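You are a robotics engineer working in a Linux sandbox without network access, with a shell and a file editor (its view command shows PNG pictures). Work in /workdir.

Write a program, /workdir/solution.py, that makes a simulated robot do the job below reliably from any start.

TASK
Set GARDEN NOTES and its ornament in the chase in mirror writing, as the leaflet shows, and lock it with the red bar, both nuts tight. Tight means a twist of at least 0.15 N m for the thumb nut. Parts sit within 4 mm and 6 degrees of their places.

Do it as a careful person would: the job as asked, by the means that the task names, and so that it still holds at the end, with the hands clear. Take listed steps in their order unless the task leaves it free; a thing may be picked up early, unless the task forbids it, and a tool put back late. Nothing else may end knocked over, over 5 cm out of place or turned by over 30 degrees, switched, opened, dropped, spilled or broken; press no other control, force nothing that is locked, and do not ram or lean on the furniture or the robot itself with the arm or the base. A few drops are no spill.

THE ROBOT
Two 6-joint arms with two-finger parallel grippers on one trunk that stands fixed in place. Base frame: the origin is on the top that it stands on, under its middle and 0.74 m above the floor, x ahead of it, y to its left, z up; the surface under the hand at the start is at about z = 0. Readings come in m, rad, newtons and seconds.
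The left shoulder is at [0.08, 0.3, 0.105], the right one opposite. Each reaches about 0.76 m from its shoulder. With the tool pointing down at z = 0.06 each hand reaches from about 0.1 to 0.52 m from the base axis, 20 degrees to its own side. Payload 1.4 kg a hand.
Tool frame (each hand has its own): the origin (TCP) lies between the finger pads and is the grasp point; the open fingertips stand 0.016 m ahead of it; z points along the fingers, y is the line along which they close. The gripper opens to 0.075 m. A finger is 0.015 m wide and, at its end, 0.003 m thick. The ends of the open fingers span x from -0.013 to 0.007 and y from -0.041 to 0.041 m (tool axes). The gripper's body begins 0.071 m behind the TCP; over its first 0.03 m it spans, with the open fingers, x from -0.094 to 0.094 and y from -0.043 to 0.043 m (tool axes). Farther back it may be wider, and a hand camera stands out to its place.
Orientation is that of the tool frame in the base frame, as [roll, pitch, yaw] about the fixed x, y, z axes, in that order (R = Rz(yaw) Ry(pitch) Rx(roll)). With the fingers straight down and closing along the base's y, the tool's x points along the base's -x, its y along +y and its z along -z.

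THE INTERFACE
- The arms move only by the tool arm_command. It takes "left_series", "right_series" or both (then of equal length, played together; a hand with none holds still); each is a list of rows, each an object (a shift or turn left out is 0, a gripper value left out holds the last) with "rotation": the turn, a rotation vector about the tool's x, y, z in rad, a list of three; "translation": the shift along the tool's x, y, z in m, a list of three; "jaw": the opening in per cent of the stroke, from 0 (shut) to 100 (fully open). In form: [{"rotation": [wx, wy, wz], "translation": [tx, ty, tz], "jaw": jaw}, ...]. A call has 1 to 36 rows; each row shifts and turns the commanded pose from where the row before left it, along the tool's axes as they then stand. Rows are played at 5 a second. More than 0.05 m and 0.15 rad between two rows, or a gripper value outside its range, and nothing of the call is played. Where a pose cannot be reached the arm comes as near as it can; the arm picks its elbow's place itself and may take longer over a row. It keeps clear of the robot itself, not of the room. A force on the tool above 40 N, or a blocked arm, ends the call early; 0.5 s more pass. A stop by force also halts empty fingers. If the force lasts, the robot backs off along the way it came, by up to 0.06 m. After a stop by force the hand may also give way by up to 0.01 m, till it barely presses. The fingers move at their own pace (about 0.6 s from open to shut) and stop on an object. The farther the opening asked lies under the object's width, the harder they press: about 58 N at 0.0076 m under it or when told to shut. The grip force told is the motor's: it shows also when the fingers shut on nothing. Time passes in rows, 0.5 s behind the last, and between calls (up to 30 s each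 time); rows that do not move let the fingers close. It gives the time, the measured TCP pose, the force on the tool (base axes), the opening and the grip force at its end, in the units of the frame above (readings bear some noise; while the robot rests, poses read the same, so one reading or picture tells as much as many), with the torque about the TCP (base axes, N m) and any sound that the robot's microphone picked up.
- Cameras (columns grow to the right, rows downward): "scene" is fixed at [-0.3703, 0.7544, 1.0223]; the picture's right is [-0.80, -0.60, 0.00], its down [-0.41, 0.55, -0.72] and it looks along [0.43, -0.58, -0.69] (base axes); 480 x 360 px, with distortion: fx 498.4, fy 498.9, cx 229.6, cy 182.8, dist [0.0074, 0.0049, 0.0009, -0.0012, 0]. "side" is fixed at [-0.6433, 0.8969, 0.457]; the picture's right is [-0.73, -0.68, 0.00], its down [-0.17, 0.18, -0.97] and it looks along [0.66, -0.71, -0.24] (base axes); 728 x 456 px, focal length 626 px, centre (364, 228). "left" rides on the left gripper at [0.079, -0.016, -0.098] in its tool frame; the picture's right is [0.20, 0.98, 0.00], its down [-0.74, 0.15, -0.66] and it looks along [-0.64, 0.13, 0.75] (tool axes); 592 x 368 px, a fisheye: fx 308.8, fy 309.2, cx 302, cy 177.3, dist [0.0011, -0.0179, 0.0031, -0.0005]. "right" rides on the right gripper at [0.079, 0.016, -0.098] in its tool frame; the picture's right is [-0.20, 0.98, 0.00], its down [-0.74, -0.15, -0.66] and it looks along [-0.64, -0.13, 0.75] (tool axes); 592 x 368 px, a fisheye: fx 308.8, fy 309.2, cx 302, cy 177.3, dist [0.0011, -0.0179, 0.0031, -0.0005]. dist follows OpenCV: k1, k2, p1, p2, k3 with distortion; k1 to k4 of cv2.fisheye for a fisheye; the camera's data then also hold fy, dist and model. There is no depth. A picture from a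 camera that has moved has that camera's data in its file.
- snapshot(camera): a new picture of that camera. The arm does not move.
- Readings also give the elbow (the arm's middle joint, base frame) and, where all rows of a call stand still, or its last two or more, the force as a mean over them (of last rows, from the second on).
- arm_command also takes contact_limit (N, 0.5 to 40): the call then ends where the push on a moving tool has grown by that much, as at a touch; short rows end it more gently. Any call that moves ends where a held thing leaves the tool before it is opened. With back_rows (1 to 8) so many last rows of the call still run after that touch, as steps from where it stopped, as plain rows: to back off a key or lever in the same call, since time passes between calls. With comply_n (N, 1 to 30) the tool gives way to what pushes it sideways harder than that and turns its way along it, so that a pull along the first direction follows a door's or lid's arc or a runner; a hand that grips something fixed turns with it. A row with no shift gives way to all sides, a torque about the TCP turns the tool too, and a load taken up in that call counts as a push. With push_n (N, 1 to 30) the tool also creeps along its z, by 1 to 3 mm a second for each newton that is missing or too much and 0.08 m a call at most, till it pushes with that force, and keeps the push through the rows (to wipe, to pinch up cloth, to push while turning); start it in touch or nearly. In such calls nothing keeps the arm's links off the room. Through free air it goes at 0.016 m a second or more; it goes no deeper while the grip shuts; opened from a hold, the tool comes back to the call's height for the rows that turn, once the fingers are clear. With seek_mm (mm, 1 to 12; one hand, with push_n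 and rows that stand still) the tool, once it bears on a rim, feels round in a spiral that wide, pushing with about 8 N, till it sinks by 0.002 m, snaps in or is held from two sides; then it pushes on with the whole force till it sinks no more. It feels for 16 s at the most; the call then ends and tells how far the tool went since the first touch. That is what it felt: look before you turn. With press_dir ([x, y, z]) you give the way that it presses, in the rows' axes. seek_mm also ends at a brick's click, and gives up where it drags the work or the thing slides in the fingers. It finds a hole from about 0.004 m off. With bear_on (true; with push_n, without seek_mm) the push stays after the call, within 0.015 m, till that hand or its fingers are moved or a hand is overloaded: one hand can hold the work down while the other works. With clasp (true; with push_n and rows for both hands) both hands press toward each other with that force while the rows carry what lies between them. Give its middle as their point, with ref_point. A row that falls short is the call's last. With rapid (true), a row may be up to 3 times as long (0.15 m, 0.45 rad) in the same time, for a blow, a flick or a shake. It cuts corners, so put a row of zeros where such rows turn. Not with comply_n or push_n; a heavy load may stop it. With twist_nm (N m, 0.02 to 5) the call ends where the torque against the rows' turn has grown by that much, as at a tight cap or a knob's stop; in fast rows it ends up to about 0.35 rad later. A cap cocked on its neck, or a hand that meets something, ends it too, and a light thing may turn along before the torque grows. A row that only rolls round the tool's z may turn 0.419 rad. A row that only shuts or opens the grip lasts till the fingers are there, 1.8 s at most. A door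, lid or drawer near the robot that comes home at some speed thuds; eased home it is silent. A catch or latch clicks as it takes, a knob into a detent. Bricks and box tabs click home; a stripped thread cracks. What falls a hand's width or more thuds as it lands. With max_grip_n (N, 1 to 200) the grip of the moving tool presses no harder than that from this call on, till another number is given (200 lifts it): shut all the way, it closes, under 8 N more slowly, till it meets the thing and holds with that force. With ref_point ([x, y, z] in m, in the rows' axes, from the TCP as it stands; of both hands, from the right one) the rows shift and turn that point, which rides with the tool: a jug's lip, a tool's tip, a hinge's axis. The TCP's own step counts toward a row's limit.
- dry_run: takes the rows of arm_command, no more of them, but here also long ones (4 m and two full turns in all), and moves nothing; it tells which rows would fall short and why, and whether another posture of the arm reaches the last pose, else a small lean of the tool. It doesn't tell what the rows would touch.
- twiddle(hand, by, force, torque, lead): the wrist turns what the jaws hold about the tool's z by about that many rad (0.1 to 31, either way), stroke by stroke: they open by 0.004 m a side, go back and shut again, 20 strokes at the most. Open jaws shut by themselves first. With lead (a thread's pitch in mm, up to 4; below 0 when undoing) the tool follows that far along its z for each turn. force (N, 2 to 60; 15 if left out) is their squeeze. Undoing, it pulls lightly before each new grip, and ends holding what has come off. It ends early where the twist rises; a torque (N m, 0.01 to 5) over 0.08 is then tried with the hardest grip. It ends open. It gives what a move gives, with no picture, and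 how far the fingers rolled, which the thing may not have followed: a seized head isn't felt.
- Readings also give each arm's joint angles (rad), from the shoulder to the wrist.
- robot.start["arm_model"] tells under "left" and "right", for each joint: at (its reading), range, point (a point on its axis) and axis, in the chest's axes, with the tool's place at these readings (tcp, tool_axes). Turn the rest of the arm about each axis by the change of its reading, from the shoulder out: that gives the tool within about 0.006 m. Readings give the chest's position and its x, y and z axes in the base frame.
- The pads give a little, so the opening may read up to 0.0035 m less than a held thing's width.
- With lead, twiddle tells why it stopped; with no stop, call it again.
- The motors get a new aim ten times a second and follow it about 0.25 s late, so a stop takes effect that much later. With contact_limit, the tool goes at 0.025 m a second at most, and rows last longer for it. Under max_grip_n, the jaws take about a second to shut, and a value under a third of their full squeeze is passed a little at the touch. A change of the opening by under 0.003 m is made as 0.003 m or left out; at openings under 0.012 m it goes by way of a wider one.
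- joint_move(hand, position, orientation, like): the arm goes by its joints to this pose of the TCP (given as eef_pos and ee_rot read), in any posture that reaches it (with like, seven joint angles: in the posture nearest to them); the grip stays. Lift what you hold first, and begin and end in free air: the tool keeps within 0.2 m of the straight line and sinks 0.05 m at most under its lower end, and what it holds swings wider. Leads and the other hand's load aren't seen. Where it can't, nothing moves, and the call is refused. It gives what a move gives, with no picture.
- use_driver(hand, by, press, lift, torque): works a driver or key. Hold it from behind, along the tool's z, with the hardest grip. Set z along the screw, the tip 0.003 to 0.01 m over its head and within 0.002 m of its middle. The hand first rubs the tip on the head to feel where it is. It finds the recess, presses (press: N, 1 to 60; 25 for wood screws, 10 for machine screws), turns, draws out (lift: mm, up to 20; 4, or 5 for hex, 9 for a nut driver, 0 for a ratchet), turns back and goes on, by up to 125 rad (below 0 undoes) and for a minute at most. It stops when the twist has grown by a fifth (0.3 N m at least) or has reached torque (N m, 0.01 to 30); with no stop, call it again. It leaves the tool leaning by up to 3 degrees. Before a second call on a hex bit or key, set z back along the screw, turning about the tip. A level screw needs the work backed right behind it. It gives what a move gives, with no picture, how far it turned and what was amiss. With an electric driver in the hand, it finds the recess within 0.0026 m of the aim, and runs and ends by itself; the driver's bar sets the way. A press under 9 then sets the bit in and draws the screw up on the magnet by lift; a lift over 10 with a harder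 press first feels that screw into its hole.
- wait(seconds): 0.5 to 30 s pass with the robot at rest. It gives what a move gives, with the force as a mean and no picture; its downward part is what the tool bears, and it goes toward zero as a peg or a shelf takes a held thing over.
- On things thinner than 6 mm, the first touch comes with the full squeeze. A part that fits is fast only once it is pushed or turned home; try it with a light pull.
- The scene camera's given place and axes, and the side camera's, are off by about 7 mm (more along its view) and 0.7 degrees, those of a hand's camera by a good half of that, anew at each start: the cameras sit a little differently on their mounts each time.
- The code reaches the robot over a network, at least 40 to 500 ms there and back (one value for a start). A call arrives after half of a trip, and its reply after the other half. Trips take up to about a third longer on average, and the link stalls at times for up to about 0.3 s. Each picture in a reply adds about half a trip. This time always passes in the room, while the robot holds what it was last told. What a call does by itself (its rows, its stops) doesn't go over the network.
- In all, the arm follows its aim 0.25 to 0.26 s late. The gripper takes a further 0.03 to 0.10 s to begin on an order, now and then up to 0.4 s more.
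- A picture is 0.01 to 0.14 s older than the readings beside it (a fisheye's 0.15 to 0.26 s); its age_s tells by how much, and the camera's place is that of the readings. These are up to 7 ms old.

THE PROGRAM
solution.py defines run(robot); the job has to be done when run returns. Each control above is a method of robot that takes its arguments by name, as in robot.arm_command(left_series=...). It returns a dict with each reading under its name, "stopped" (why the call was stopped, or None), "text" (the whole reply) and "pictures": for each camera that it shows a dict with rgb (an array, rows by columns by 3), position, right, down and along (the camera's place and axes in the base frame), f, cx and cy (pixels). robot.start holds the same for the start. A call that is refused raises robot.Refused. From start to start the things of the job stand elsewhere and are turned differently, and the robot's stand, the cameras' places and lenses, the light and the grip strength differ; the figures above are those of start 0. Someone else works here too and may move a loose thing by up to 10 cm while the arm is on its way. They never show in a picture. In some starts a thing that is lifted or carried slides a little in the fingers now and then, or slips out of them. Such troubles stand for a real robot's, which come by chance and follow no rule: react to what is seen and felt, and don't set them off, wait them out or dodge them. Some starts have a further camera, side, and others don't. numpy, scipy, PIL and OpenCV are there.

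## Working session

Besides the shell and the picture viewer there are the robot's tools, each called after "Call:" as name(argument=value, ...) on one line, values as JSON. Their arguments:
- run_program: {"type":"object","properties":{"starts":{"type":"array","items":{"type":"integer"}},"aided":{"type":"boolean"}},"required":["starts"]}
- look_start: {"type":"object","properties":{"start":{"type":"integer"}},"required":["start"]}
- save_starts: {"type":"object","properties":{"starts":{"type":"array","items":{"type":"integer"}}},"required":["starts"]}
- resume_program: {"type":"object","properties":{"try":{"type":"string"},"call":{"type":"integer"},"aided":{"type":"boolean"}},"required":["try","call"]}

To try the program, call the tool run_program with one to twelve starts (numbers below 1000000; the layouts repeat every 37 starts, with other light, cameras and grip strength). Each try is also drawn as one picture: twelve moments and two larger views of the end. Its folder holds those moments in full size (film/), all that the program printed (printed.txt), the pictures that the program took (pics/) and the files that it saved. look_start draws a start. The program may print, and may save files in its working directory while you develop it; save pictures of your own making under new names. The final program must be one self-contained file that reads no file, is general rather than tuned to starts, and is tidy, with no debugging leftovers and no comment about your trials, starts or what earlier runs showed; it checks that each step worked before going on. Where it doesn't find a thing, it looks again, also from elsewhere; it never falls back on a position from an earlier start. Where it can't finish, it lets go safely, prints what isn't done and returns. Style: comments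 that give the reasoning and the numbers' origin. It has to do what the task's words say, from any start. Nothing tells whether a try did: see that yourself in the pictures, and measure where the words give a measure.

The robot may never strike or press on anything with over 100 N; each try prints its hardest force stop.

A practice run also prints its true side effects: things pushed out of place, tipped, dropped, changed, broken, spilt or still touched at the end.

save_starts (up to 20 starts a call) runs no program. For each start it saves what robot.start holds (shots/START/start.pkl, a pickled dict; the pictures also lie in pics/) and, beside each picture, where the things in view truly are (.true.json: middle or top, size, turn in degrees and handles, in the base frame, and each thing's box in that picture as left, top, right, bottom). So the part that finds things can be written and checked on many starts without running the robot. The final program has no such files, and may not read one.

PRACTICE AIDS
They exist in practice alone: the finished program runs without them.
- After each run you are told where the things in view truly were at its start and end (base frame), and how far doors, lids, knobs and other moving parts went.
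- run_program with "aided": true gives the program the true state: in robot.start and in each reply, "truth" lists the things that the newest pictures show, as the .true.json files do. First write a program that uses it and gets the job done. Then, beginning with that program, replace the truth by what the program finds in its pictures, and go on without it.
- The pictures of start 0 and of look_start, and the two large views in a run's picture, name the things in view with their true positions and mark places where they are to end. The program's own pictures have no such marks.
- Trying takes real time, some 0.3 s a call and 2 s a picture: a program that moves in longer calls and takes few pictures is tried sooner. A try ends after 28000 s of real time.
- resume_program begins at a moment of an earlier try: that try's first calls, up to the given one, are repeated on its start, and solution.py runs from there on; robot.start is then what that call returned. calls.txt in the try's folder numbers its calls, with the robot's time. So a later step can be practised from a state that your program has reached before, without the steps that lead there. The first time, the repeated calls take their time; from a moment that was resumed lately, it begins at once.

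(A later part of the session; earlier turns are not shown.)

View /tmp/m1.png

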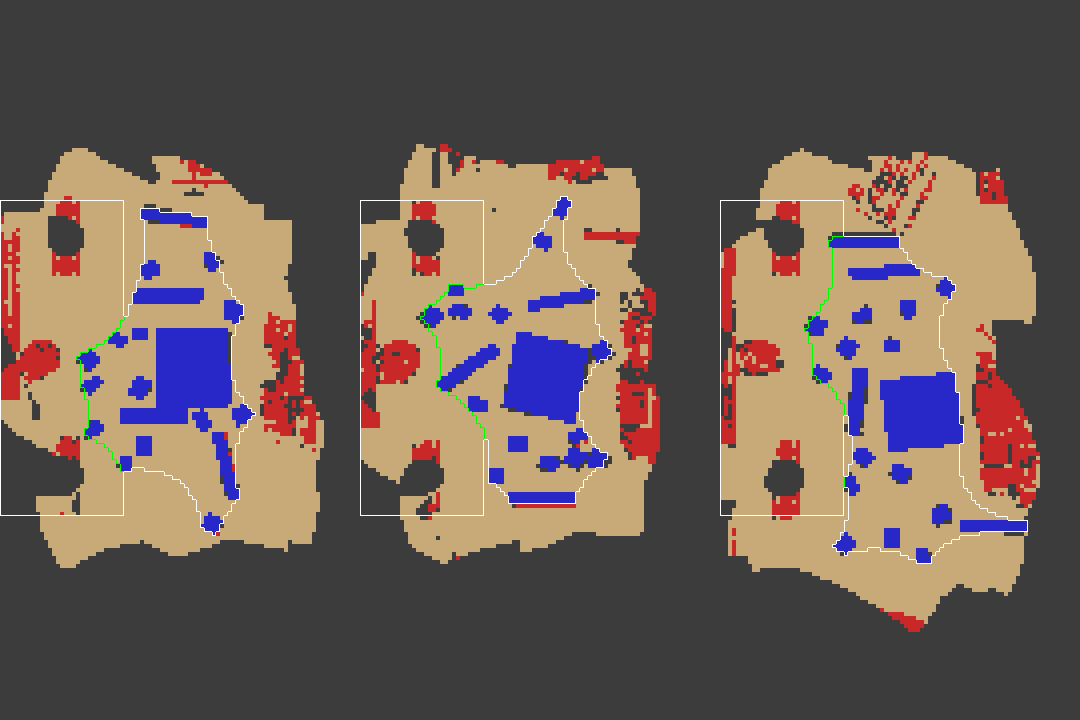

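```bash
cd /workdir && ls -la src dev && wc -l src/*.py && cat dev/build.sh
```

```text
dev:
total 124
drwxr-xr-x 3 agent agent 4096 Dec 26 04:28 .
drwxr-xr-x 9 agent agent 4096 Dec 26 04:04 ..
-rw-r--r-- 1 agent agent 2116 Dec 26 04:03 S.py
-rw-r--r-- 1 agent agent 1544 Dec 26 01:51 boot.py
-rw-r--r-- 1 agent agent  373 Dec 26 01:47 boxfit.py
-rwxr-xr-x 1 agent agent  309 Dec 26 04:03 build.sh
-rw-r--r-- 1 agent agent  845 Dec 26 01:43 cam.py
-rw-r--r-- 1 agent agent  819 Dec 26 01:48 data.py
-rw-r--r-- 1 agent agent  332 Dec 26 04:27 ed.py
-rw-r--r-- 1 agent agent 4072 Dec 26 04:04 fake.py
-rw-r--r-- 1 agent agent 5107 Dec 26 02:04 fing.py
-rw-r--r-- 1 agent agent 7731 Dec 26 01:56 geo.py
-rw-r--r-- 1 agent agent 2154 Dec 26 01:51 glyph0.py
-rw-r--r-- 1 agent agent 1659 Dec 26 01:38 k.py
-rw-r--r-- 1 agent agent 2849 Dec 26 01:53 kfit.py
-rw-r--r-- 1 agent agent  883 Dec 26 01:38 kin0.py
-rw-r--r-- 1 agent agent  746 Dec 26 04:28 maps.py
drwxr-xr-x 2 agent agent 4096 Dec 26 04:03 old
-rw-r--r-- 1 agent agent 1024 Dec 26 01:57 prof.py
-rw-r--r-- 1 agent agent 1265 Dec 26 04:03 reg.py
-rw-r--r-- 1 agent agent 2549 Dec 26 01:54 reinit.py
-rw-r--r-- 1 agent agent 1833 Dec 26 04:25 resid.py
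-rw-r--r-- 1 agent agent 1562 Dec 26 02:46 shape.py
-rw-r--r-- 1 agent agent  398 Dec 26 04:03 show.py
-rw-r--r-- 1 agent agent 1473 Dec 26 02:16 t_sight.py
-rw-r--r-- 1 agent agent 7231 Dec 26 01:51 v0.py
-rw-r--r-- 1 agent agent 4160 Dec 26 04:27 xlib.py

src:
total 112
drwxr-xr-x 2 agent agent  4096 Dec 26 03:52 .
drwxr-xr-x 9 agent agent  4096 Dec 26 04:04 ..
-rw-r--r-- 1 agent agent  1902 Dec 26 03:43 a_head.py
-rw-r--r-- 1 agent agent  2565 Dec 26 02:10 b_glyphs.py
-rw-r--r-- 1 agent agent  5469 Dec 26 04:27 c_parts.py
-rw-r--r-- 1 agent agent  6555 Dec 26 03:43 d_kin.py
-rw-r--r-- 1 agent agent  8016 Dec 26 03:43 e_view.py
-rw-r--r-- 1 agent agent 10406 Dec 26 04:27 f_world.py
-rw-r--r-- 1 agent agent  6699 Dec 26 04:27 g_find.py
-rw-r--r-- 1 agent agent  6455 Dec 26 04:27 h_move.py
-rw-r--r-- 1 agent agent  7176 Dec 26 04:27 i_look.py
-rw-r--r-- 1 agent agent 10137 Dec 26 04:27 j_plan.py
-rw-r--r-- 1 agent agent  7902 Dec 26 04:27 k_hand.py
-rw-r--r-- 1 agent agent 15006 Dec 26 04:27 l_job.py
   77 src/a_head.py
   31 src/b_glyphs.py
  101 src/c_parts.py
  127 src/d_kin.py
  139 src/e_view.py
  210 src/f_world.py
  120 src/g_find.py
  138 src/h_move.py
  142 src/i_look.py
  183 src/j_plan.py
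  174 src/k_hand.py
  298 src/l_job.py
 1740 total
#!/bin/bash
# build.sh -> clean solution.py ; build.sh x [python lines] -> with logging
cd /workdir; cat src/*.py > solution.py
if [ "$1" = x ]; then cat dev/reg.py dev/xlib.py >> solution.py; shift; for l in "$@"; do echo "$l" >> solution.py; done; fi
python3 -m py_compile solution.py && rm -rf __pycache__
```

```bash
cd /workdir && cat src/a_head.py src/c_parts.py src/d_kin.py src/e_view.py; cut -c1-160 src/b_glyphs.py
```

```text
"""Set GARDEN NOTES and its leaf in the chase in mirror writing and lock it with the red bar.

The hands lie centimetres and degrees from where they are read, while a row of type has 2 mm of play.
So every hand picture is matched against models of the parts, and one filter learns from it both where
the parts are and how each arm errs. The last millimetre is left to the walls and the neighbours.

Lengths are in m and angles in rad, except in tables marked mm. A pose is a 4 x 4 matrix.
"""
import functools
import itertools
from collections import namedtuple

import cv2
import numpy as np
from scipy.spatial.transform import Rotation

MM = 1e-3
DEG = np.pi / 180
X, Y, Z = range(3)


class Trouble(Exception):
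    """A step has not worked."""


# ---------------------------------------------------------------- poses

def shift(x=0.0, y=0.0, z=0.0):
    pose = np.eye(4)
    pose[:3, 3] = x, y, z
    return pose


def turn(axis, angle):
    pose = np.eye(4)
    i, j = (axis + 1) % 3, (axis + 2) % 3
    pose[i, i] = pose[j, j] = np.cos(angle)
    pose[j, i] = np.sin(angle)
    pose[i, j] = -pose[j, i]
    return pose


def pose_of(step):
    """The pose for a shift and a rotation vector."""
    pose = shift(*step[:3])
    pose[:3, :3] = cv2.Rodrigues(np.array(step[3:], float))[0]
    return pose


def step_of(pose):
    """The shift and the rotation vector of a pose."""
    return np.r_[pose[:3, 3], Rotation.from_matrix(pose[:3, :3]).as_rotvec()]


def inverse(pose):
    back = np.eye(4)
    back[:3, :3] = pose[:3, :3].T
    back[:3, 3] = -pose[:3, 3] @ pose[:3, :3]
    return back


def apply(pose, points):
    return points @ pose[:3, :3].T + pose[:3, 3]


def yaw_of(pose):
    return np.arctan2(pose[1, 0], pose[0, 0])


def wrap(angle, period=2 * np.pi):
    return (angle + period / 2) % period - period / 2


def length(vectors):
    return np.linalg.norm(vectors, axis=-1)


WIDTH = dict(N=32, E=20, D=26, R=24, A=30, G=27, leaf=35, S=21, T=23, O=29)
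BLOCK_LENGTH, BLOCK_BODY, BLOCK_TOP = 34, 20.4, 23.3
STICK_LENGTH, STICK_WIDTH, STICK_TOP = 160, 21, 12.8
BAR_WIDTH, BAR_TOP, BAR_HOLE = 24, 9.8, 3.4
NUT_RADIUS, NUT_BOSS, NUT_TOP, NUT_HOLE = 11, 3.2, 12, 3.1
# The chase, from its middle: outer half sizes, inner faces of the side and head walls, where the side walls end.
CHASE_X, CHASE_Y, SIDE, HEAD, WALL_END = 91, 85.2, 80.9, 75.1, -56
FLOOR, WALL_TOP = 7.6, 17.2
STUD_X, STUD_Y, STUD_RADIUS, STUD_TOP = 55, -69, 3, 26.6

TABLE, WOOD, INK, STICK, RED, BRASS, PLATE, WALL, HOLE, OTHER = range(10)

# Pictures are balanced so that the table is grey. For each pair of materials (inside an outline, outside it),
# the mix of R, G, B that is higher inside. Mixes of colour, not of brightness, are blind to shadows and gloss.
YELLOWER, BRIGHTER, REDDER = np.array([3, 0, -2.1]), np.array([0.5, 0.5, 0.5]), np.array([1, -1.8, 0.3])
CONTRAST = np.zeros((10, 10, 3))
CONTRAST[(INK, PLATE, WALL), TABLE] = CONTRAST[INK, (WOOD, STICK)] = -YELLOWER
CONTRAST[np.ix_((WOOD, STICK, BRASS), (PLATE, WALL))] = YELLOWER
CONTRAST[np.ix_((INK, WALL), (PLATE,))] = -BRIGHTER
CONTRAST[STICK, TABLE] = 3.3, -3.7, 0
CONTRAST[RED, (TABLE, PLATE)] = REDDER
CONTRAST[RED, STICK] = 0.5, -2.5, 1.5
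CONTRAST[BRASS, TABLE] = 0.5, 0.8, -1.8
CONTRAST[BRASS, RED] = 0, 1.8, -1.5
CONTRAST[HOLE, (RED, BRASS)] = -1.5, 0, 0


def rectangle(x0, x1, y0, y1):
    return np.array([(x1, y1), (x0, y1), (x0, y0), (x1, y0)], float)


def circle(x, y, radius, corners=20):
    angles = np.arange(corners) * 2 * np.pi / corners
    return np.c_[x + radius * np.cos(angles), y + radius * np.sin(angles)]


class Prism:
    """An upright solid of one material, given in mm, with a point every so often along its outline."""

    def __init__(self, loops, foot, top, material, spacing):
        self.loops, self.material = loops, material
        starts = np.vstack(loops)
        sides = np.vstack([np.roll(loop, -1, 0) for loop in loops]) - starts
        self.low, self.high = np.r_[starts.min(0), foot] * MM, np.r_[starts.max(0), top] * MM
        self.plan = None
        if len(starts) > 4:
            self.plan = np.zeros(np.ceil(np.ptp(starts, axis=0) * 5)[::-1].astype(int) + 2, np.uint8)
            cv2.fillPoly(self.plan, [np.int32((loop - starts.min(0)) * 80) for loop in loops], 1, shift=4)
        counts = np.ceil(length(sides) / spacing).astype(int)
        self.side = np.repeat(np.arange(len(starts)), counts)
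        self.share = np.concatenate([(np.arange(n) + 0.5) / n for n in counts])
        self.outline = (starts[self.side] + sides[self.side] * self.share[:, None]) * MM
        self.tangent = (sides / length(sides)[:, None])[self.side]
        self.quarter = np.rint(np.arctan2(*self.tangent.T) / (np.pi / 2)) % 4

    def silhouette(self, eye):
        """Outline points, tangents and quarters: at the foot where the side faces the eye, else at the top.

        The plate's side mirrors the table, so its foot does not show."""
        facing = ((eye[:2] - self.outline) * self.tangent[:, ::-1]) @ [1, -1] > 0
        height = np.where(facing, self.low[Z], self.high[Z])
        k = ~facing if self.material == PLATE else slice(None)
        return np.c_[self.outline, height][k], np.c_[self.tangent, 0 * height][k], self.quarter[k]

    def hit(self, eye, rays):
        """How far each ray runs till it meets the prism."""
        a, b = (self.low - eye) / rays, (self.high - eye) / rays
        enter, leave = np.minimum(a, b).max(1), np.maximum(a, b).min(1)
        reach = np.where((0 < enter) & (enter < leave), enter, np.inf)
        k = np.flatnonzero(reach < np.inf)
        if self.plan is not None and len(k):
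            steps = np.linspace(enter[k], leave[k], 7).T
            cells = np.rint((eye[:2] + steps[..., None] * rays[k, None, :2] - self.low[:2]) * 5000).astype(int)
            reach[k] = np.where(self.plan[cells[..., 1], cells[..., 0]], steps, np.inf).min(1)
        return reach


def make_shapes():
    shapes = {}
    for kind, width in WIDTH.items():
        loops = [np.array([p.split(",") for p in loop.split()], float) for loop in GLYPHS[kind].split("|")]
        body = rectangle(-width / 2, width / 2, -BLOCK_LENGTH / 2, BLOCK_LENGTH / 2)
        shapes[kind] = [Prism([body], 0, BLOCK_BODY, WOOD, 3), Prism(loops, BLOCK_BODY, BLOCK_TOP, INK, 1.5)]
    half = STICK_LENGTH / 2
    shapes["stick"] = [Prism([rectangle(-half, half, -STICK_WIDTH / 2, STICK_WIDTH / 2)], 0, STICK_TOP, STICK, 3)]
    shapes["bar"] = [Prism([rectangle(-half, half, -BAR_WIDTH / 2, BAR_WIDTH / 2)], 0, BAR_TOP, RED, 3)]
    shapes["bar"] += [Prism([circle(x, 0, BAR_HOLE, 12)], BAR_TOP, BAR_TOP + 0.01, HOLE, 3) for x in (-STUD_X, STUD_X)]
    shapes["nut"] = [Prism([circle(0, 0, NUT_RADIUS, 28)], NUT_BOSS, NUT_TOP, BRASS, 3),
                     Prism([circle(0, 0, NUT_HOLE, 12)], NUT_TOP, NUT_TOP + 0.01, HOLE, 3)]
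    walls = [(-CHASE_X, -SIDE, WALL_END, CHASE_Y), (SIDE, CHASE_X, WALL_END, CHASE_Y), (-SIDE, SIDE, HEAD, CHASE_Y)]
    shapes["chase"] = [Prism([rectangle(-CHASE_X, CHASE_X, -CHASE_Y, CHASE_Y)], 0, FLOOR, PLATE, 4)]
    shapes["chase"] += [Prism([rectangle(*wall)], FLOOR, WALL_TOP, WALL, 4) for wall in walls]
    return shapes


SHAPES = make_shapes()
# The turn after which a part is the same again.
PERIOD = {kind: np.pi if kind in ("N", "O", "stick", "bar") else 2 * np.pi for kind in SHAPES}
PERIOD["nut"] = DEG


# ---------------------------------------------------------------- the arms (from robot.start["arm_model"])

AXES = Z, Y, Y, Y, X, Z
LINKS = [shift(0.02, 0, 0), shift(0, 0, 0.264), shift(-0.06, 0, 0.245), shift(0, 0, 0.074), shift(),
         shift(0.044, 0, 0.1663)]
# The elbow is kept from stretching out (0.24), where it would hardly move the hand any more.
LOWEST = np.array([-2.58, -1.535, 0.5, -1.535, -1.535, -2.059])
HIGHEST = np.array([2.58, 2.059, 3.054, 1.535, 1.535, 2.059])
DOWN = turn(Y, np.pi)

# A finger as cross-sections (mm, fitted to its outline in the hand pictures): z, x from and to, y from and to,
# with y counted from the pad.
FINGER = np.array([[16, 0.2, 5.3, 0.3, 0.3], [15.6, -4.5, 6.7, 0.2, 2.7], [1.8, -16.7, 6.7, 0.1, 5.1],
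                   [-12, -29.3, 6.8, 0.9, 7.5], [-21.7, -38, 7, 1.5, 11.4], [-43.7, -57.6, 7, 2.8, 20.6],
                   [-54, -56.6, 7, 2.4, 24.8]]) * MM
TIP = 0.016
STROKE = 0.075


def chain(joints):
    """The frames of the six joints and of the tool, from the arm's foot."""
    frames = [np.eye(4)]
    for axis, angle, link in zip(AXES, joints, LINKS):
        frames.append(frames[-1] @ turn(axis, angle) @ link)
    return frames


def solve_joints(tool):
    """The joint angles for a tool pose from the arm's foot, elbow up, limits aside."""
    wrist = tool[:3, 3] - tool[:3, :3] @ LINKS[5][:3, 3]
    heading = np.arctan2(wrist[Y], wrist[X])
    m = turn(Z, -heading) @ tool
    pitch = np.arctan2(m[0, 2], m[2, 2]) % (2 * np.pi)
    out = np.hypot(wrist[X], wrist[Y]) - LINKS[0][X, 3] - LINKS[3][Z, 3] * np.sin(pitch)
    up = wrist[Z] - LINKS[3][Z, 3] * np.cos(pitch)
    upper, fore, crook = LINKS[1][Z, 3], length(LINKS[2][:3, 3]), np.arctan2(-LINKS[2][X, 3], LINKS[2][Z, 3])
    cosine = max(-1, min(1, (out ** 2 + up ** 2 - upper ** 2 - fore ** 2) / (2 * upper * fore)))
    bend = np.arccos(cosine)
    shoulder = np.arctan2(out, up) - np.arctan2(fore * np.sin(bend), upper + fore * cosine)
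    return np.array([heading, shoulder, bend + crook, pitch - shoulder - bend - crook,
                     -np.arcsin(np.clip(m[1, 2], -1, 1)), np.arctan2(m[1, 0], m[1, 1])])


def leeway(joints):
    """How far each joint is from its nearer limit."""
    return np.minimum(joints - LOWEST, HIGHEST - joints)


def weight_torques(frames):
    """The torques of the links' weights; rough masses will do, as each joint's give is learnt."""
    points = np.array([frame[:3, 3] for frame in frames])
    middles, masses = (points[1:-1] + points[2:]) / 2, np.array([1.5, 1.0, 0.5, 0.4, 0.75])
    torques = np.zeros(6)
    for j in range(1, 6):
        lever = masses[j - 1:] @ (middles[j - 1:] - points[j])
        torques[j] = 9.81 * (lever[X] * frames[j][Y, AXES[j]] - lever[Y] * frames[j][X, AXES[j]])
    return torques


def finger_corners(width):
    """Both fingers' cross-sections in the tool frame: finger, section, corner, xyz."""
    z, x0, x1, y0, y1 = FINGER.T
    return np.array([np.stack([np.c_[x, side * (width / 2 + y), z] for x, y in ((x0, y0), (x1, y0), (x1, y1), (x0, y1))], 1)
                     for side in (-1, 1)])


class ArmModel:
    """Where an arm's hand truly is, for what its motors read."""

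    # The errors and how large each may be. The task gives 2 to 6 degrees and some millimetres in all. The slack is
    # what the rest can't explain, and holds only near the posture where it was seen. Blur shifts edges (pixels).
    OFFSET, GIVE, FOOT, TOOL, SLACK, BLUR = slice(0, 6), slice(6, 12), slice(12, 18), slice(18, 24), slice(24, 30), 30
    SPREAD = np.r_[[0.02] * 3, [0.04] * 3, [0.005] * 3, [0.02] * 3, [0.01] * 5, 0.001,
                   [0.002] * 3, [0.007] * 3, [0.001] * 3, [0.005] * 3, 0.2]

    def __init__(self, name):
        self.name, self.sign = name, 1 if name == "right" else -1
        self.foot = shift(0.06, -0.3 * self.sign, 0.105)
        self.errors = np.zeros(len(self.SPREAD))
        # The camera's nominal place and axes, as the task gives them; the fingers' outline corrects them.
        along = np.array([-0.643, -0.133 * self.sign, 0.754])
        right = np.array([-0.203 * self.sign, 0.979, 0])
        self.mount = shift(0.0787, 0.0162 * self.sign, -0.0981)
        self.mount[:3, :3] = Rotation.from_matrix(np.c_[right, np.cross(along, right), along]).as_matrix()
        self.joints, self.width, self.seen_at = np.zeros(6), STROKE, np.zeros(6)

    def read(self, reply):
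        angles = reply[self.name + "_joint angles"]
        self.joints = np.array([self.sign * angles[0], angles[1], angles[3], angles[4],
                                self.sign * (angles[5] - np.pi / 2), self.sign * angles[6]])
        self.width = reply[self.name + "_gripper_width"]

    def nudge(self, step):
        self.errors = self.errors + step

    def tool_at(self, joints, errors=None):
        e = self.errors if errors is None else errors
        true = joints + e[self.OFFSET] + e[self.GIVE] * weight_torques(chain(joints))
        return self.foot @ pose_of(e[self.FOOT]) @ chain(true)[-1] @ pose_of(e[self.TOOL] + e[self.SLACK])

    def joints_for(self, tool):
        """What the motors must read for a true tool pose."""
        e = self.errors
        true = solve_joints(inverse(self.foot @ pose_of(e[self.FOOT])) @ tool @ inverse(pose_of(e[self.TOOL] + e[self.SLACK])))
        joints = true - e[self.OFFSET]
        return joints - e[self.GIVE] * weight_torques(chain(joints))

    @property
    def pose(self):
        return self.tool_at(self.joints)

    def sensitivity(self):
        """How the tool moves, in its own frame, with each error."""
        back = inverse(self.pose)
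        return np.array([step_of(back @ self.tool_at(self.joints, self.errors + 1e-5 * e)) * 1e5
                         for e in np.eye(len(self.errors))]).T

    def balls(self, joints):
        """The arm as balls (x, y, z, radius): foot, links, the gripper's body, camera and fingers."""
        points = np.array([frame[:3, 3] for frame in chain(joints + self.errors[self.OFFSET])]) + self.foot[:3, 3]
        links = [np.linspace(a, b, 6) for a, b in ((points[0] * [1, 1, 0.2], points[1]), points[1:3], points[2:4])]
        hand = np.array([(-44, 0, -166, 45), (-44, 0, -115, 45), (-60, 0, -85, 45), (0, 0, -85, 45), (50, 0, -95, 40),
                         (85, 16 * self.sign, -110, 30), (-25, 30, -50, 35), (-25, -30, -50, 35), (-5, 0, -15, 30)]) * MM
        return np.vstack([np.c_[np.vstack(links), np.full(18, 0.05)],
                          np.c_[apply(self.tool_at(joints), hand[:, :3]), hand[:, 3]]])


# ---------------------------------------------------------------- pictures

# Blur lets the brighter side of an edge grow, by about this many pixels into the dark faces of the type.
INK_BLUR = 0.35


class View:
    """One picture of a hand's camera."""

    def __init__(self, picture):
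        self.focal, self.centre = np.array([picture["f"], picture["fy"]]), np.array([picture["cx"], picture["cy"]])
        self.distortion = np.r_[np.array(picture["dist"])[::-1], 1]
        # The table's colour is the commonest near that of pale wood; dividing by it removes the colour cast.
        rgb = picture["rgb"].astype(np.float32)
        colours = rgb[::4, ::4].reshape(-1, 3) + 1
        colours = colours[colours[:, 1] > 50]
        ratios, table = colours / colours[:, 1:2], np.array([1.21, 1, 0.72])
        for window in (0.1, 0.05, 0.04):
            near = np.abs(ratios - table).max(1) < window
            if near.sum() > 300:
                table = np.median(ratios[near], 0)
        self.rgb = rgb / table.astype(np.float32)
        self.hidden = np.zeros(rgb.shape[:2], np.uint8)
        self.camera = np.eye(4)
        self.blurred = {}

    def project(self, points):
        """Pixels of points in the camera's frame, by the fisheye model."""
        off_axis = np.hypot(points[..., X], points[..., Y]) + 1e-12
        angle = np.arctan2(off_axis, points[..., Z])
        bent = angle * np.polyval(self.distortion, np.minimum(angle, 1.4) ** 2)
        return self.centre + self.focal * points[..., :2] * (bent / off_axis)[..., None]

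    def rays(self, pixels):
        flat = (pixels - self.centre) / self.focal
        angle = bent = length(flat) + 1e-12
        for _ in range(4):
            angle = bent / np.polyval(self.distortion, angle ** 2)
        return np.concatenate([flat * (np.sin(angle) / bent)[..., None], np.cos(angle)[..., None]], -1)

    def slopes(self, points, normals):
        """Pixels that the points move along the normals for each metre along the camera's axes."""
        here = self.project(points)
        return np.stack([((self.project(points + 1e-6 * e) - here) * normals).sum(1) for e in np.eye(3)], 1) * 1e6

    def edge_pixels(self, points, tangents):
        """Pixels and outward normals of outline points in the camera's frame."""
        pixels = self.project(points)
        along = self.project(points + 1e-5 * tangents) - pixels
        return pixels, along[:, ::-1] * [-1, 1] / (length(along)[:, None] + 1e-12)

    @staticmethod
    def pick(image, pixels, outside=0):
        pixels = np.float32(pixels)
        values = cv2.remap(image, pixels.reshape(len(pixels), -1, 2), None, cv2.INTER_LINEAR, borderValue=[outside] * 3)
        return values.reshape(pixels.shape[:-1] + image.shape[2:])

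    def finger_mask(self, mount, width, scale=1):
        mask = np.zeros(np.array(self.hidden.shape) * scale, np.uint8)
        for sections in finger_corners(width):
            for near, far in zip(sections, sections[1:]):
                rings = np.linspace(near, far, 3)
                rings = np.concatenate([rings, (rings + np.roll(rings, 1, 1)) / 2], 1)
                pixels = (self.project(apply(inverse(mount), rings)) + 0.5) * scale - 0.5
                for half in (pixels[:2], pixels[1:]):
                    cv2.fillConvexPoly(mask, cv2.convexHull(np.int32(half.reshape(-1, 2) * 8)), 1, shift=3)
        return mask

    def hide_robot(self, arm, arms=()):
        """Mark the fingers, the gripper's body (the lowest rows), the arms and the lens's dark corners."""
        hidden = self.finger_mask(arm.mount, arm.width)
        rows, columns = np.indices(hidden.shape)
        hidden[(rows > 300) | (np.hypot(columns - self.centre[0], rows - self.centre[1]) > 295)] = 1
        for other in arms:
            balls = other.balls(other.joints)[:12 if other is arm else None]
            for point, radius in zip(apply(inverse(arm.pose @ arm.mount), balls[:, :3]), balls[:, 3]):
                if point[Z] > 0:
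                    size = self.focal[0] * np.arcsin(min(radius / length(point), 1))
                    cv2.circle(hidden, tuple(int(v) for v in self.project(point)), int(size), 1, -1)
        self.hidden = cv2.dilate(hidden, np.ones((7, 7), np.uint8))

    def shows(self, points, camera):
        """The pixels of a grid of points, and which of them show well from this camera pose.

        Beyond 55 degrees from the vertical parts hide too much of themselves, and beyond 0.42 m they are too small."""
        pixels, rays = self.project(apply(inverse(camera), points)), points - camera[:3, 3]
        near = length(rays) < np.minimum(0.42, -rays[..., Z] / np.cos(55 * DEG))
        return pixels, near & (self.pick(self.hidden, pixels, 1) == 0)

    def find_edges(self, pixels, normals, contrasts, reach):
        """Along each normal, within reach pixels: the offset of the best drop in contrast, and its steepness."""
        blur = max(0.6, reach / 8)
        if blur not in self.blurred:
            self.blurred[blur] = cv2.GaussianBlur(self.rgb, (0, 0), blur)
        step = max(0.5, reach / 12)
        offsets = np.arange(-reach - 2 * step, reach + 2.01 * step, step)
        colours = self.pick(self.blurred[blur], pixels[:, None] + normals[:, None] * offsets[:, None])
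        profile = (colours * contrasts[:, None]).sum(-1) / (colours.mean((1, 2))[:, None] + 10)
        drop = (profile[:, :-2] - profile[:, 2:]) / (2 * step) * max(1, blur)
        before, peak, after, offsets = drop[:, :-2], drop[:, 1:-1], drop[:, 2:], offsets[2:-2]
        steep = np.where((peak >= before) & (peak >= after), peak, 0)
        best = np.arange(len(pixels)), (steep * np.exp(-0.5 * (offsets / reach) ** 2)).argmax(1)
        fine = 0.5 * (before - after)[best] / np.minimum((before - 2 * peak + after)[best], -1e-9)
        return offsets[best[1]] + step * np.clip(fine, -0.5, 0.5), steep[best]


def edge_weights(offsets, steepness, reach):
    """Faint edges count less (a clear one drops by 0.12 a pixel), and so do those far from the model."""
    return np.clip(steepness / 0.12, 0, 1) / np.hypot(1, offsets / max(reach / 3, 0.7)) / max(1, reach / 2)


def fit_mount(arm, views):
    """Correct the camera's place on the hand from the outline of the open fingers."""
    corners = finger_corners(STROKE)[:, :-1]
    starts = np.vstack([corners[:, :-1].reshape(-1, 3), corners[:, 0].reshape(-1, 3)])
    ends = np.vstack([corners[:, 1:].reshape(-1, 3), np.roll(corners[:, 0], 1, 1).reshape(-1, 3)])
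    counts = np.ceil(length(ends - starts) / 0.0015).astype(int)
    points = np.vstack([a + np.outer(np.arange(n) + 0.5, b - a) / n for a, b, n in zip(starts, ends, counts) if n])
    tangents = np.repeat(ends - starts, counts, 0)
    spread, total, agree = np.r_[[0.0035] * 3, [0.005] * 3], np.zeros(6), 0
    for reach in (24, 24, 16, 12, 8, 5, 3, 2, 2):
        seen = apply(inverse(arm.mount), points)
        pixels, normals = views[0].edge_pixels(seen, tangents @ arm.mount[:3, :3])
        mask = views[0].finger_mask(arm.mount, STROKE, 4)
        covered = {d: View.pick(mask, (pixels + d * normals + 0.5) * 4 - 0.5) > 0 for d in (-3, -1, 1, 3)}
        k = (covered[1] != covered[-1]) & ~(covered[3] & covered[-3]) & (pixels[:, 1] < 300)
        seen, pixels, normals = seen[k], pixels[k], normals[k] * np.where(covered[1][k], -1, 1)[:, None]
        slopes = views[0].slopes(seen, normals)
        rows = np.tile(-np.c_[slopes, np.cross(seen, slopes)], (len(views), 1))
        darker = np.tile([-1.2, -0.3, 0.5], (len(seen), 1))
        offsets, steepness = np.hstack([view.find_edges(pixels, normals, darker, reach) for view in views])
        weights = edge_weights(offsets, steepness, reach)
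        rows *= weights[:, None]
        step = np.linalg.solve(rows.T @ rows + np.diag(spread ** -2), rows.T @ (offsets * weights) - total / spread ** 2)
        arm.mount, total = arm.mount @ pose_of(step), total + step
        agree = np.mean((np.abs(offsets) < 0.7) & (steepness > 0.05))
    return agree


# ---------------------------------------------------------------- the parts (mm, measured in hand pictures)

# Outlines of the raised faces as seen from above, x right and y to the head: anticlockwise, holes after a bar.
GLYPHS = {
    "E": "8.5,15.4 -8.3,15.6 -8.3,8.1 1.8,8.1 2,3.7 -6.8,3.7 -6.9,-3.3 1.6,-3.4 2.1,-8.1 -8.4,-8.1 "
         "-8.4,-15.5 8.6,-15.6",
    "T": "9.9,15.8 -9.9,15.8 -10,7.8 -3.4,7.8 -3.3,-14.8 3.2,-15.2 3.3,7.7 10,7.7",
    "N": "14.6,15.7 6,15.2 -5.9,0.4 -5.8,15.6 -14.4,15.7 -14.4,-15.5 -6.1,-15.1 5.9,-0.6 5.7,-15.3 "
         "14.5,-15.4",
    "A": "4.8,15.1 -4.7,15.5 -13.7,-15.2 -5.5,-15 -3.8,-11.2 3.7,-11 5.5,-14.8 13.6,-15.7 | 0.3,6.2 3,-3.8 "
         "-3.2,-3.7",
    "O": "13.3,0 12.9,4.8 11.3,8.4 9.6,11.3 7,13.4 3.9,14.7 0,15.3 -4,14.8 -7.2,13.6 -9.6,11.5 -11.5,8.5 "
         "-12.5,4.7 -13.2,0 -12.6,-4.8 -11.6,-8.5 -9.6,-11.5 -7.1,-13.6 -4,-14.7 0,-15.2 4,-14.8 7,-13.5 "
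         "9.5,-11.2 11.5,-8.5 12.9,-4.8 | 5,0 4.7,-3.6 3.8,-6.1 2.2,-7.5 -0.1,-8.1 -2.3,-7.6 -3.8,-6.2 "
         "-4.7,-3.6 -5.2,0 -5,3.7 -3.8,6.1 -2.2,7.5 0,8 2.3,7.5 4.1,6.3 4.7,3.6",
    "D": "11.6,15.4 0.9,15.4 -2.9,15 -5.9,13.5 -8.4,11.4 -9.9,8.3 -10.9,4.6 -11.4,0.1 -10.9,-4.6 -10,-8.3 "
         "-8.5,-11.4 -6,-13.6 -3,-15 1,-15.5 11.3,-15.4 | 3.8,7.8 3.7,-7.7 1.1,-7.8 -0.7,-7.2 -2.3,-5.9 "
         "-3.4,-3.6 -3.6,0 -3.3,3.6 -2.4,6.1 -0.9,7.5 1,7.9",
    "G": "-0.2,15.5 -4.2,14.9 -7.8,13.3 -10.4,10.4 -11.7,6.8 -11.9,4 -5.7,3.9 -4.1,6.7 -2.4,7.9 -0.7,8.2 "
         "1.5,7.6 3.6,5.5 4.6,2.3 4.7,-1.6 3.9,-5.4 1.6,-7.5 -0.5,-8.4 -3.1,-7.6 -4.8,-5.5 -5,-4.5 -0.1,-4.5 "
         "-0.1,1.9 -12.4,1.6 -12.5,-14.9 -7.7,-14.7 -6.9,-12.9 -4.2,-14.6 -0.2,-15.3 4.4,-14.8 8.9,-12.4 "
         "11.2,-7.7 12,-2.5 12,2.4 11.1,7.4 8.4,12.2 4.4,14.7",
    "R": "10.6,15.5 -0.9,15.5 -5.5,15 -8.5,12.5 -10,8.7 -10,4 -9.1,0.7 -6.6,-2.8 -11,-15.9 -3.1,-15 0.7,-4.6 "
         "3.6,-4.3 3.3,-15.4 10.6,-15.3 | 3.4,8.4 3.3,2.5 -0.7,2.7 -2.6,3.5 -2.8,5.3 -2.5,7.4 -0.8,8.4",
    "S": "0.3,15.6 -3.3,15 -6.2,12.9 -7.7,9.7 -7.9,6 -2.3,6.6 -1.7,8.4 0.5,8.9 2.2,8 2.2,6.3 0.7,4.7 -3.1,3 "
         "-6.7,1.3 -8.6,-2 -9.1,-5.8 -8.3,-10 -6.2,-13.3 -2.9,-14.8 0,-15.2 3.3,-14.7 6.7,-12.8 8.8,-9.5 "
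         "9.2,-4.7 3.2,-5.5 2.2,-7.4 -0.1,-8.4 -2.2,-7.5 -2.3,-5.5 -0.4,-4.4 3.7,-2.4 7.2,-0.4 8.7,3.1 "
         "9.1,6.8 8.5,10.4 6.6,13.5 3.4,15",
    "leaf": "-16.1,15.8 -14.2,9.1 -12.4,2.9 -10,-2.1 -7,-6.1 -2.8,-9.4 2.1,-11.3 6.8,-11.8 9.5,-12.2 14,-15.8 "
            "16.3,-13.5 12.5,-9.3 12.1,-5.7 11.3,-1 9.1,3.3 5.8,7 1.4,9.9 -4.1,12.1 -9.8,13.6",
}
```

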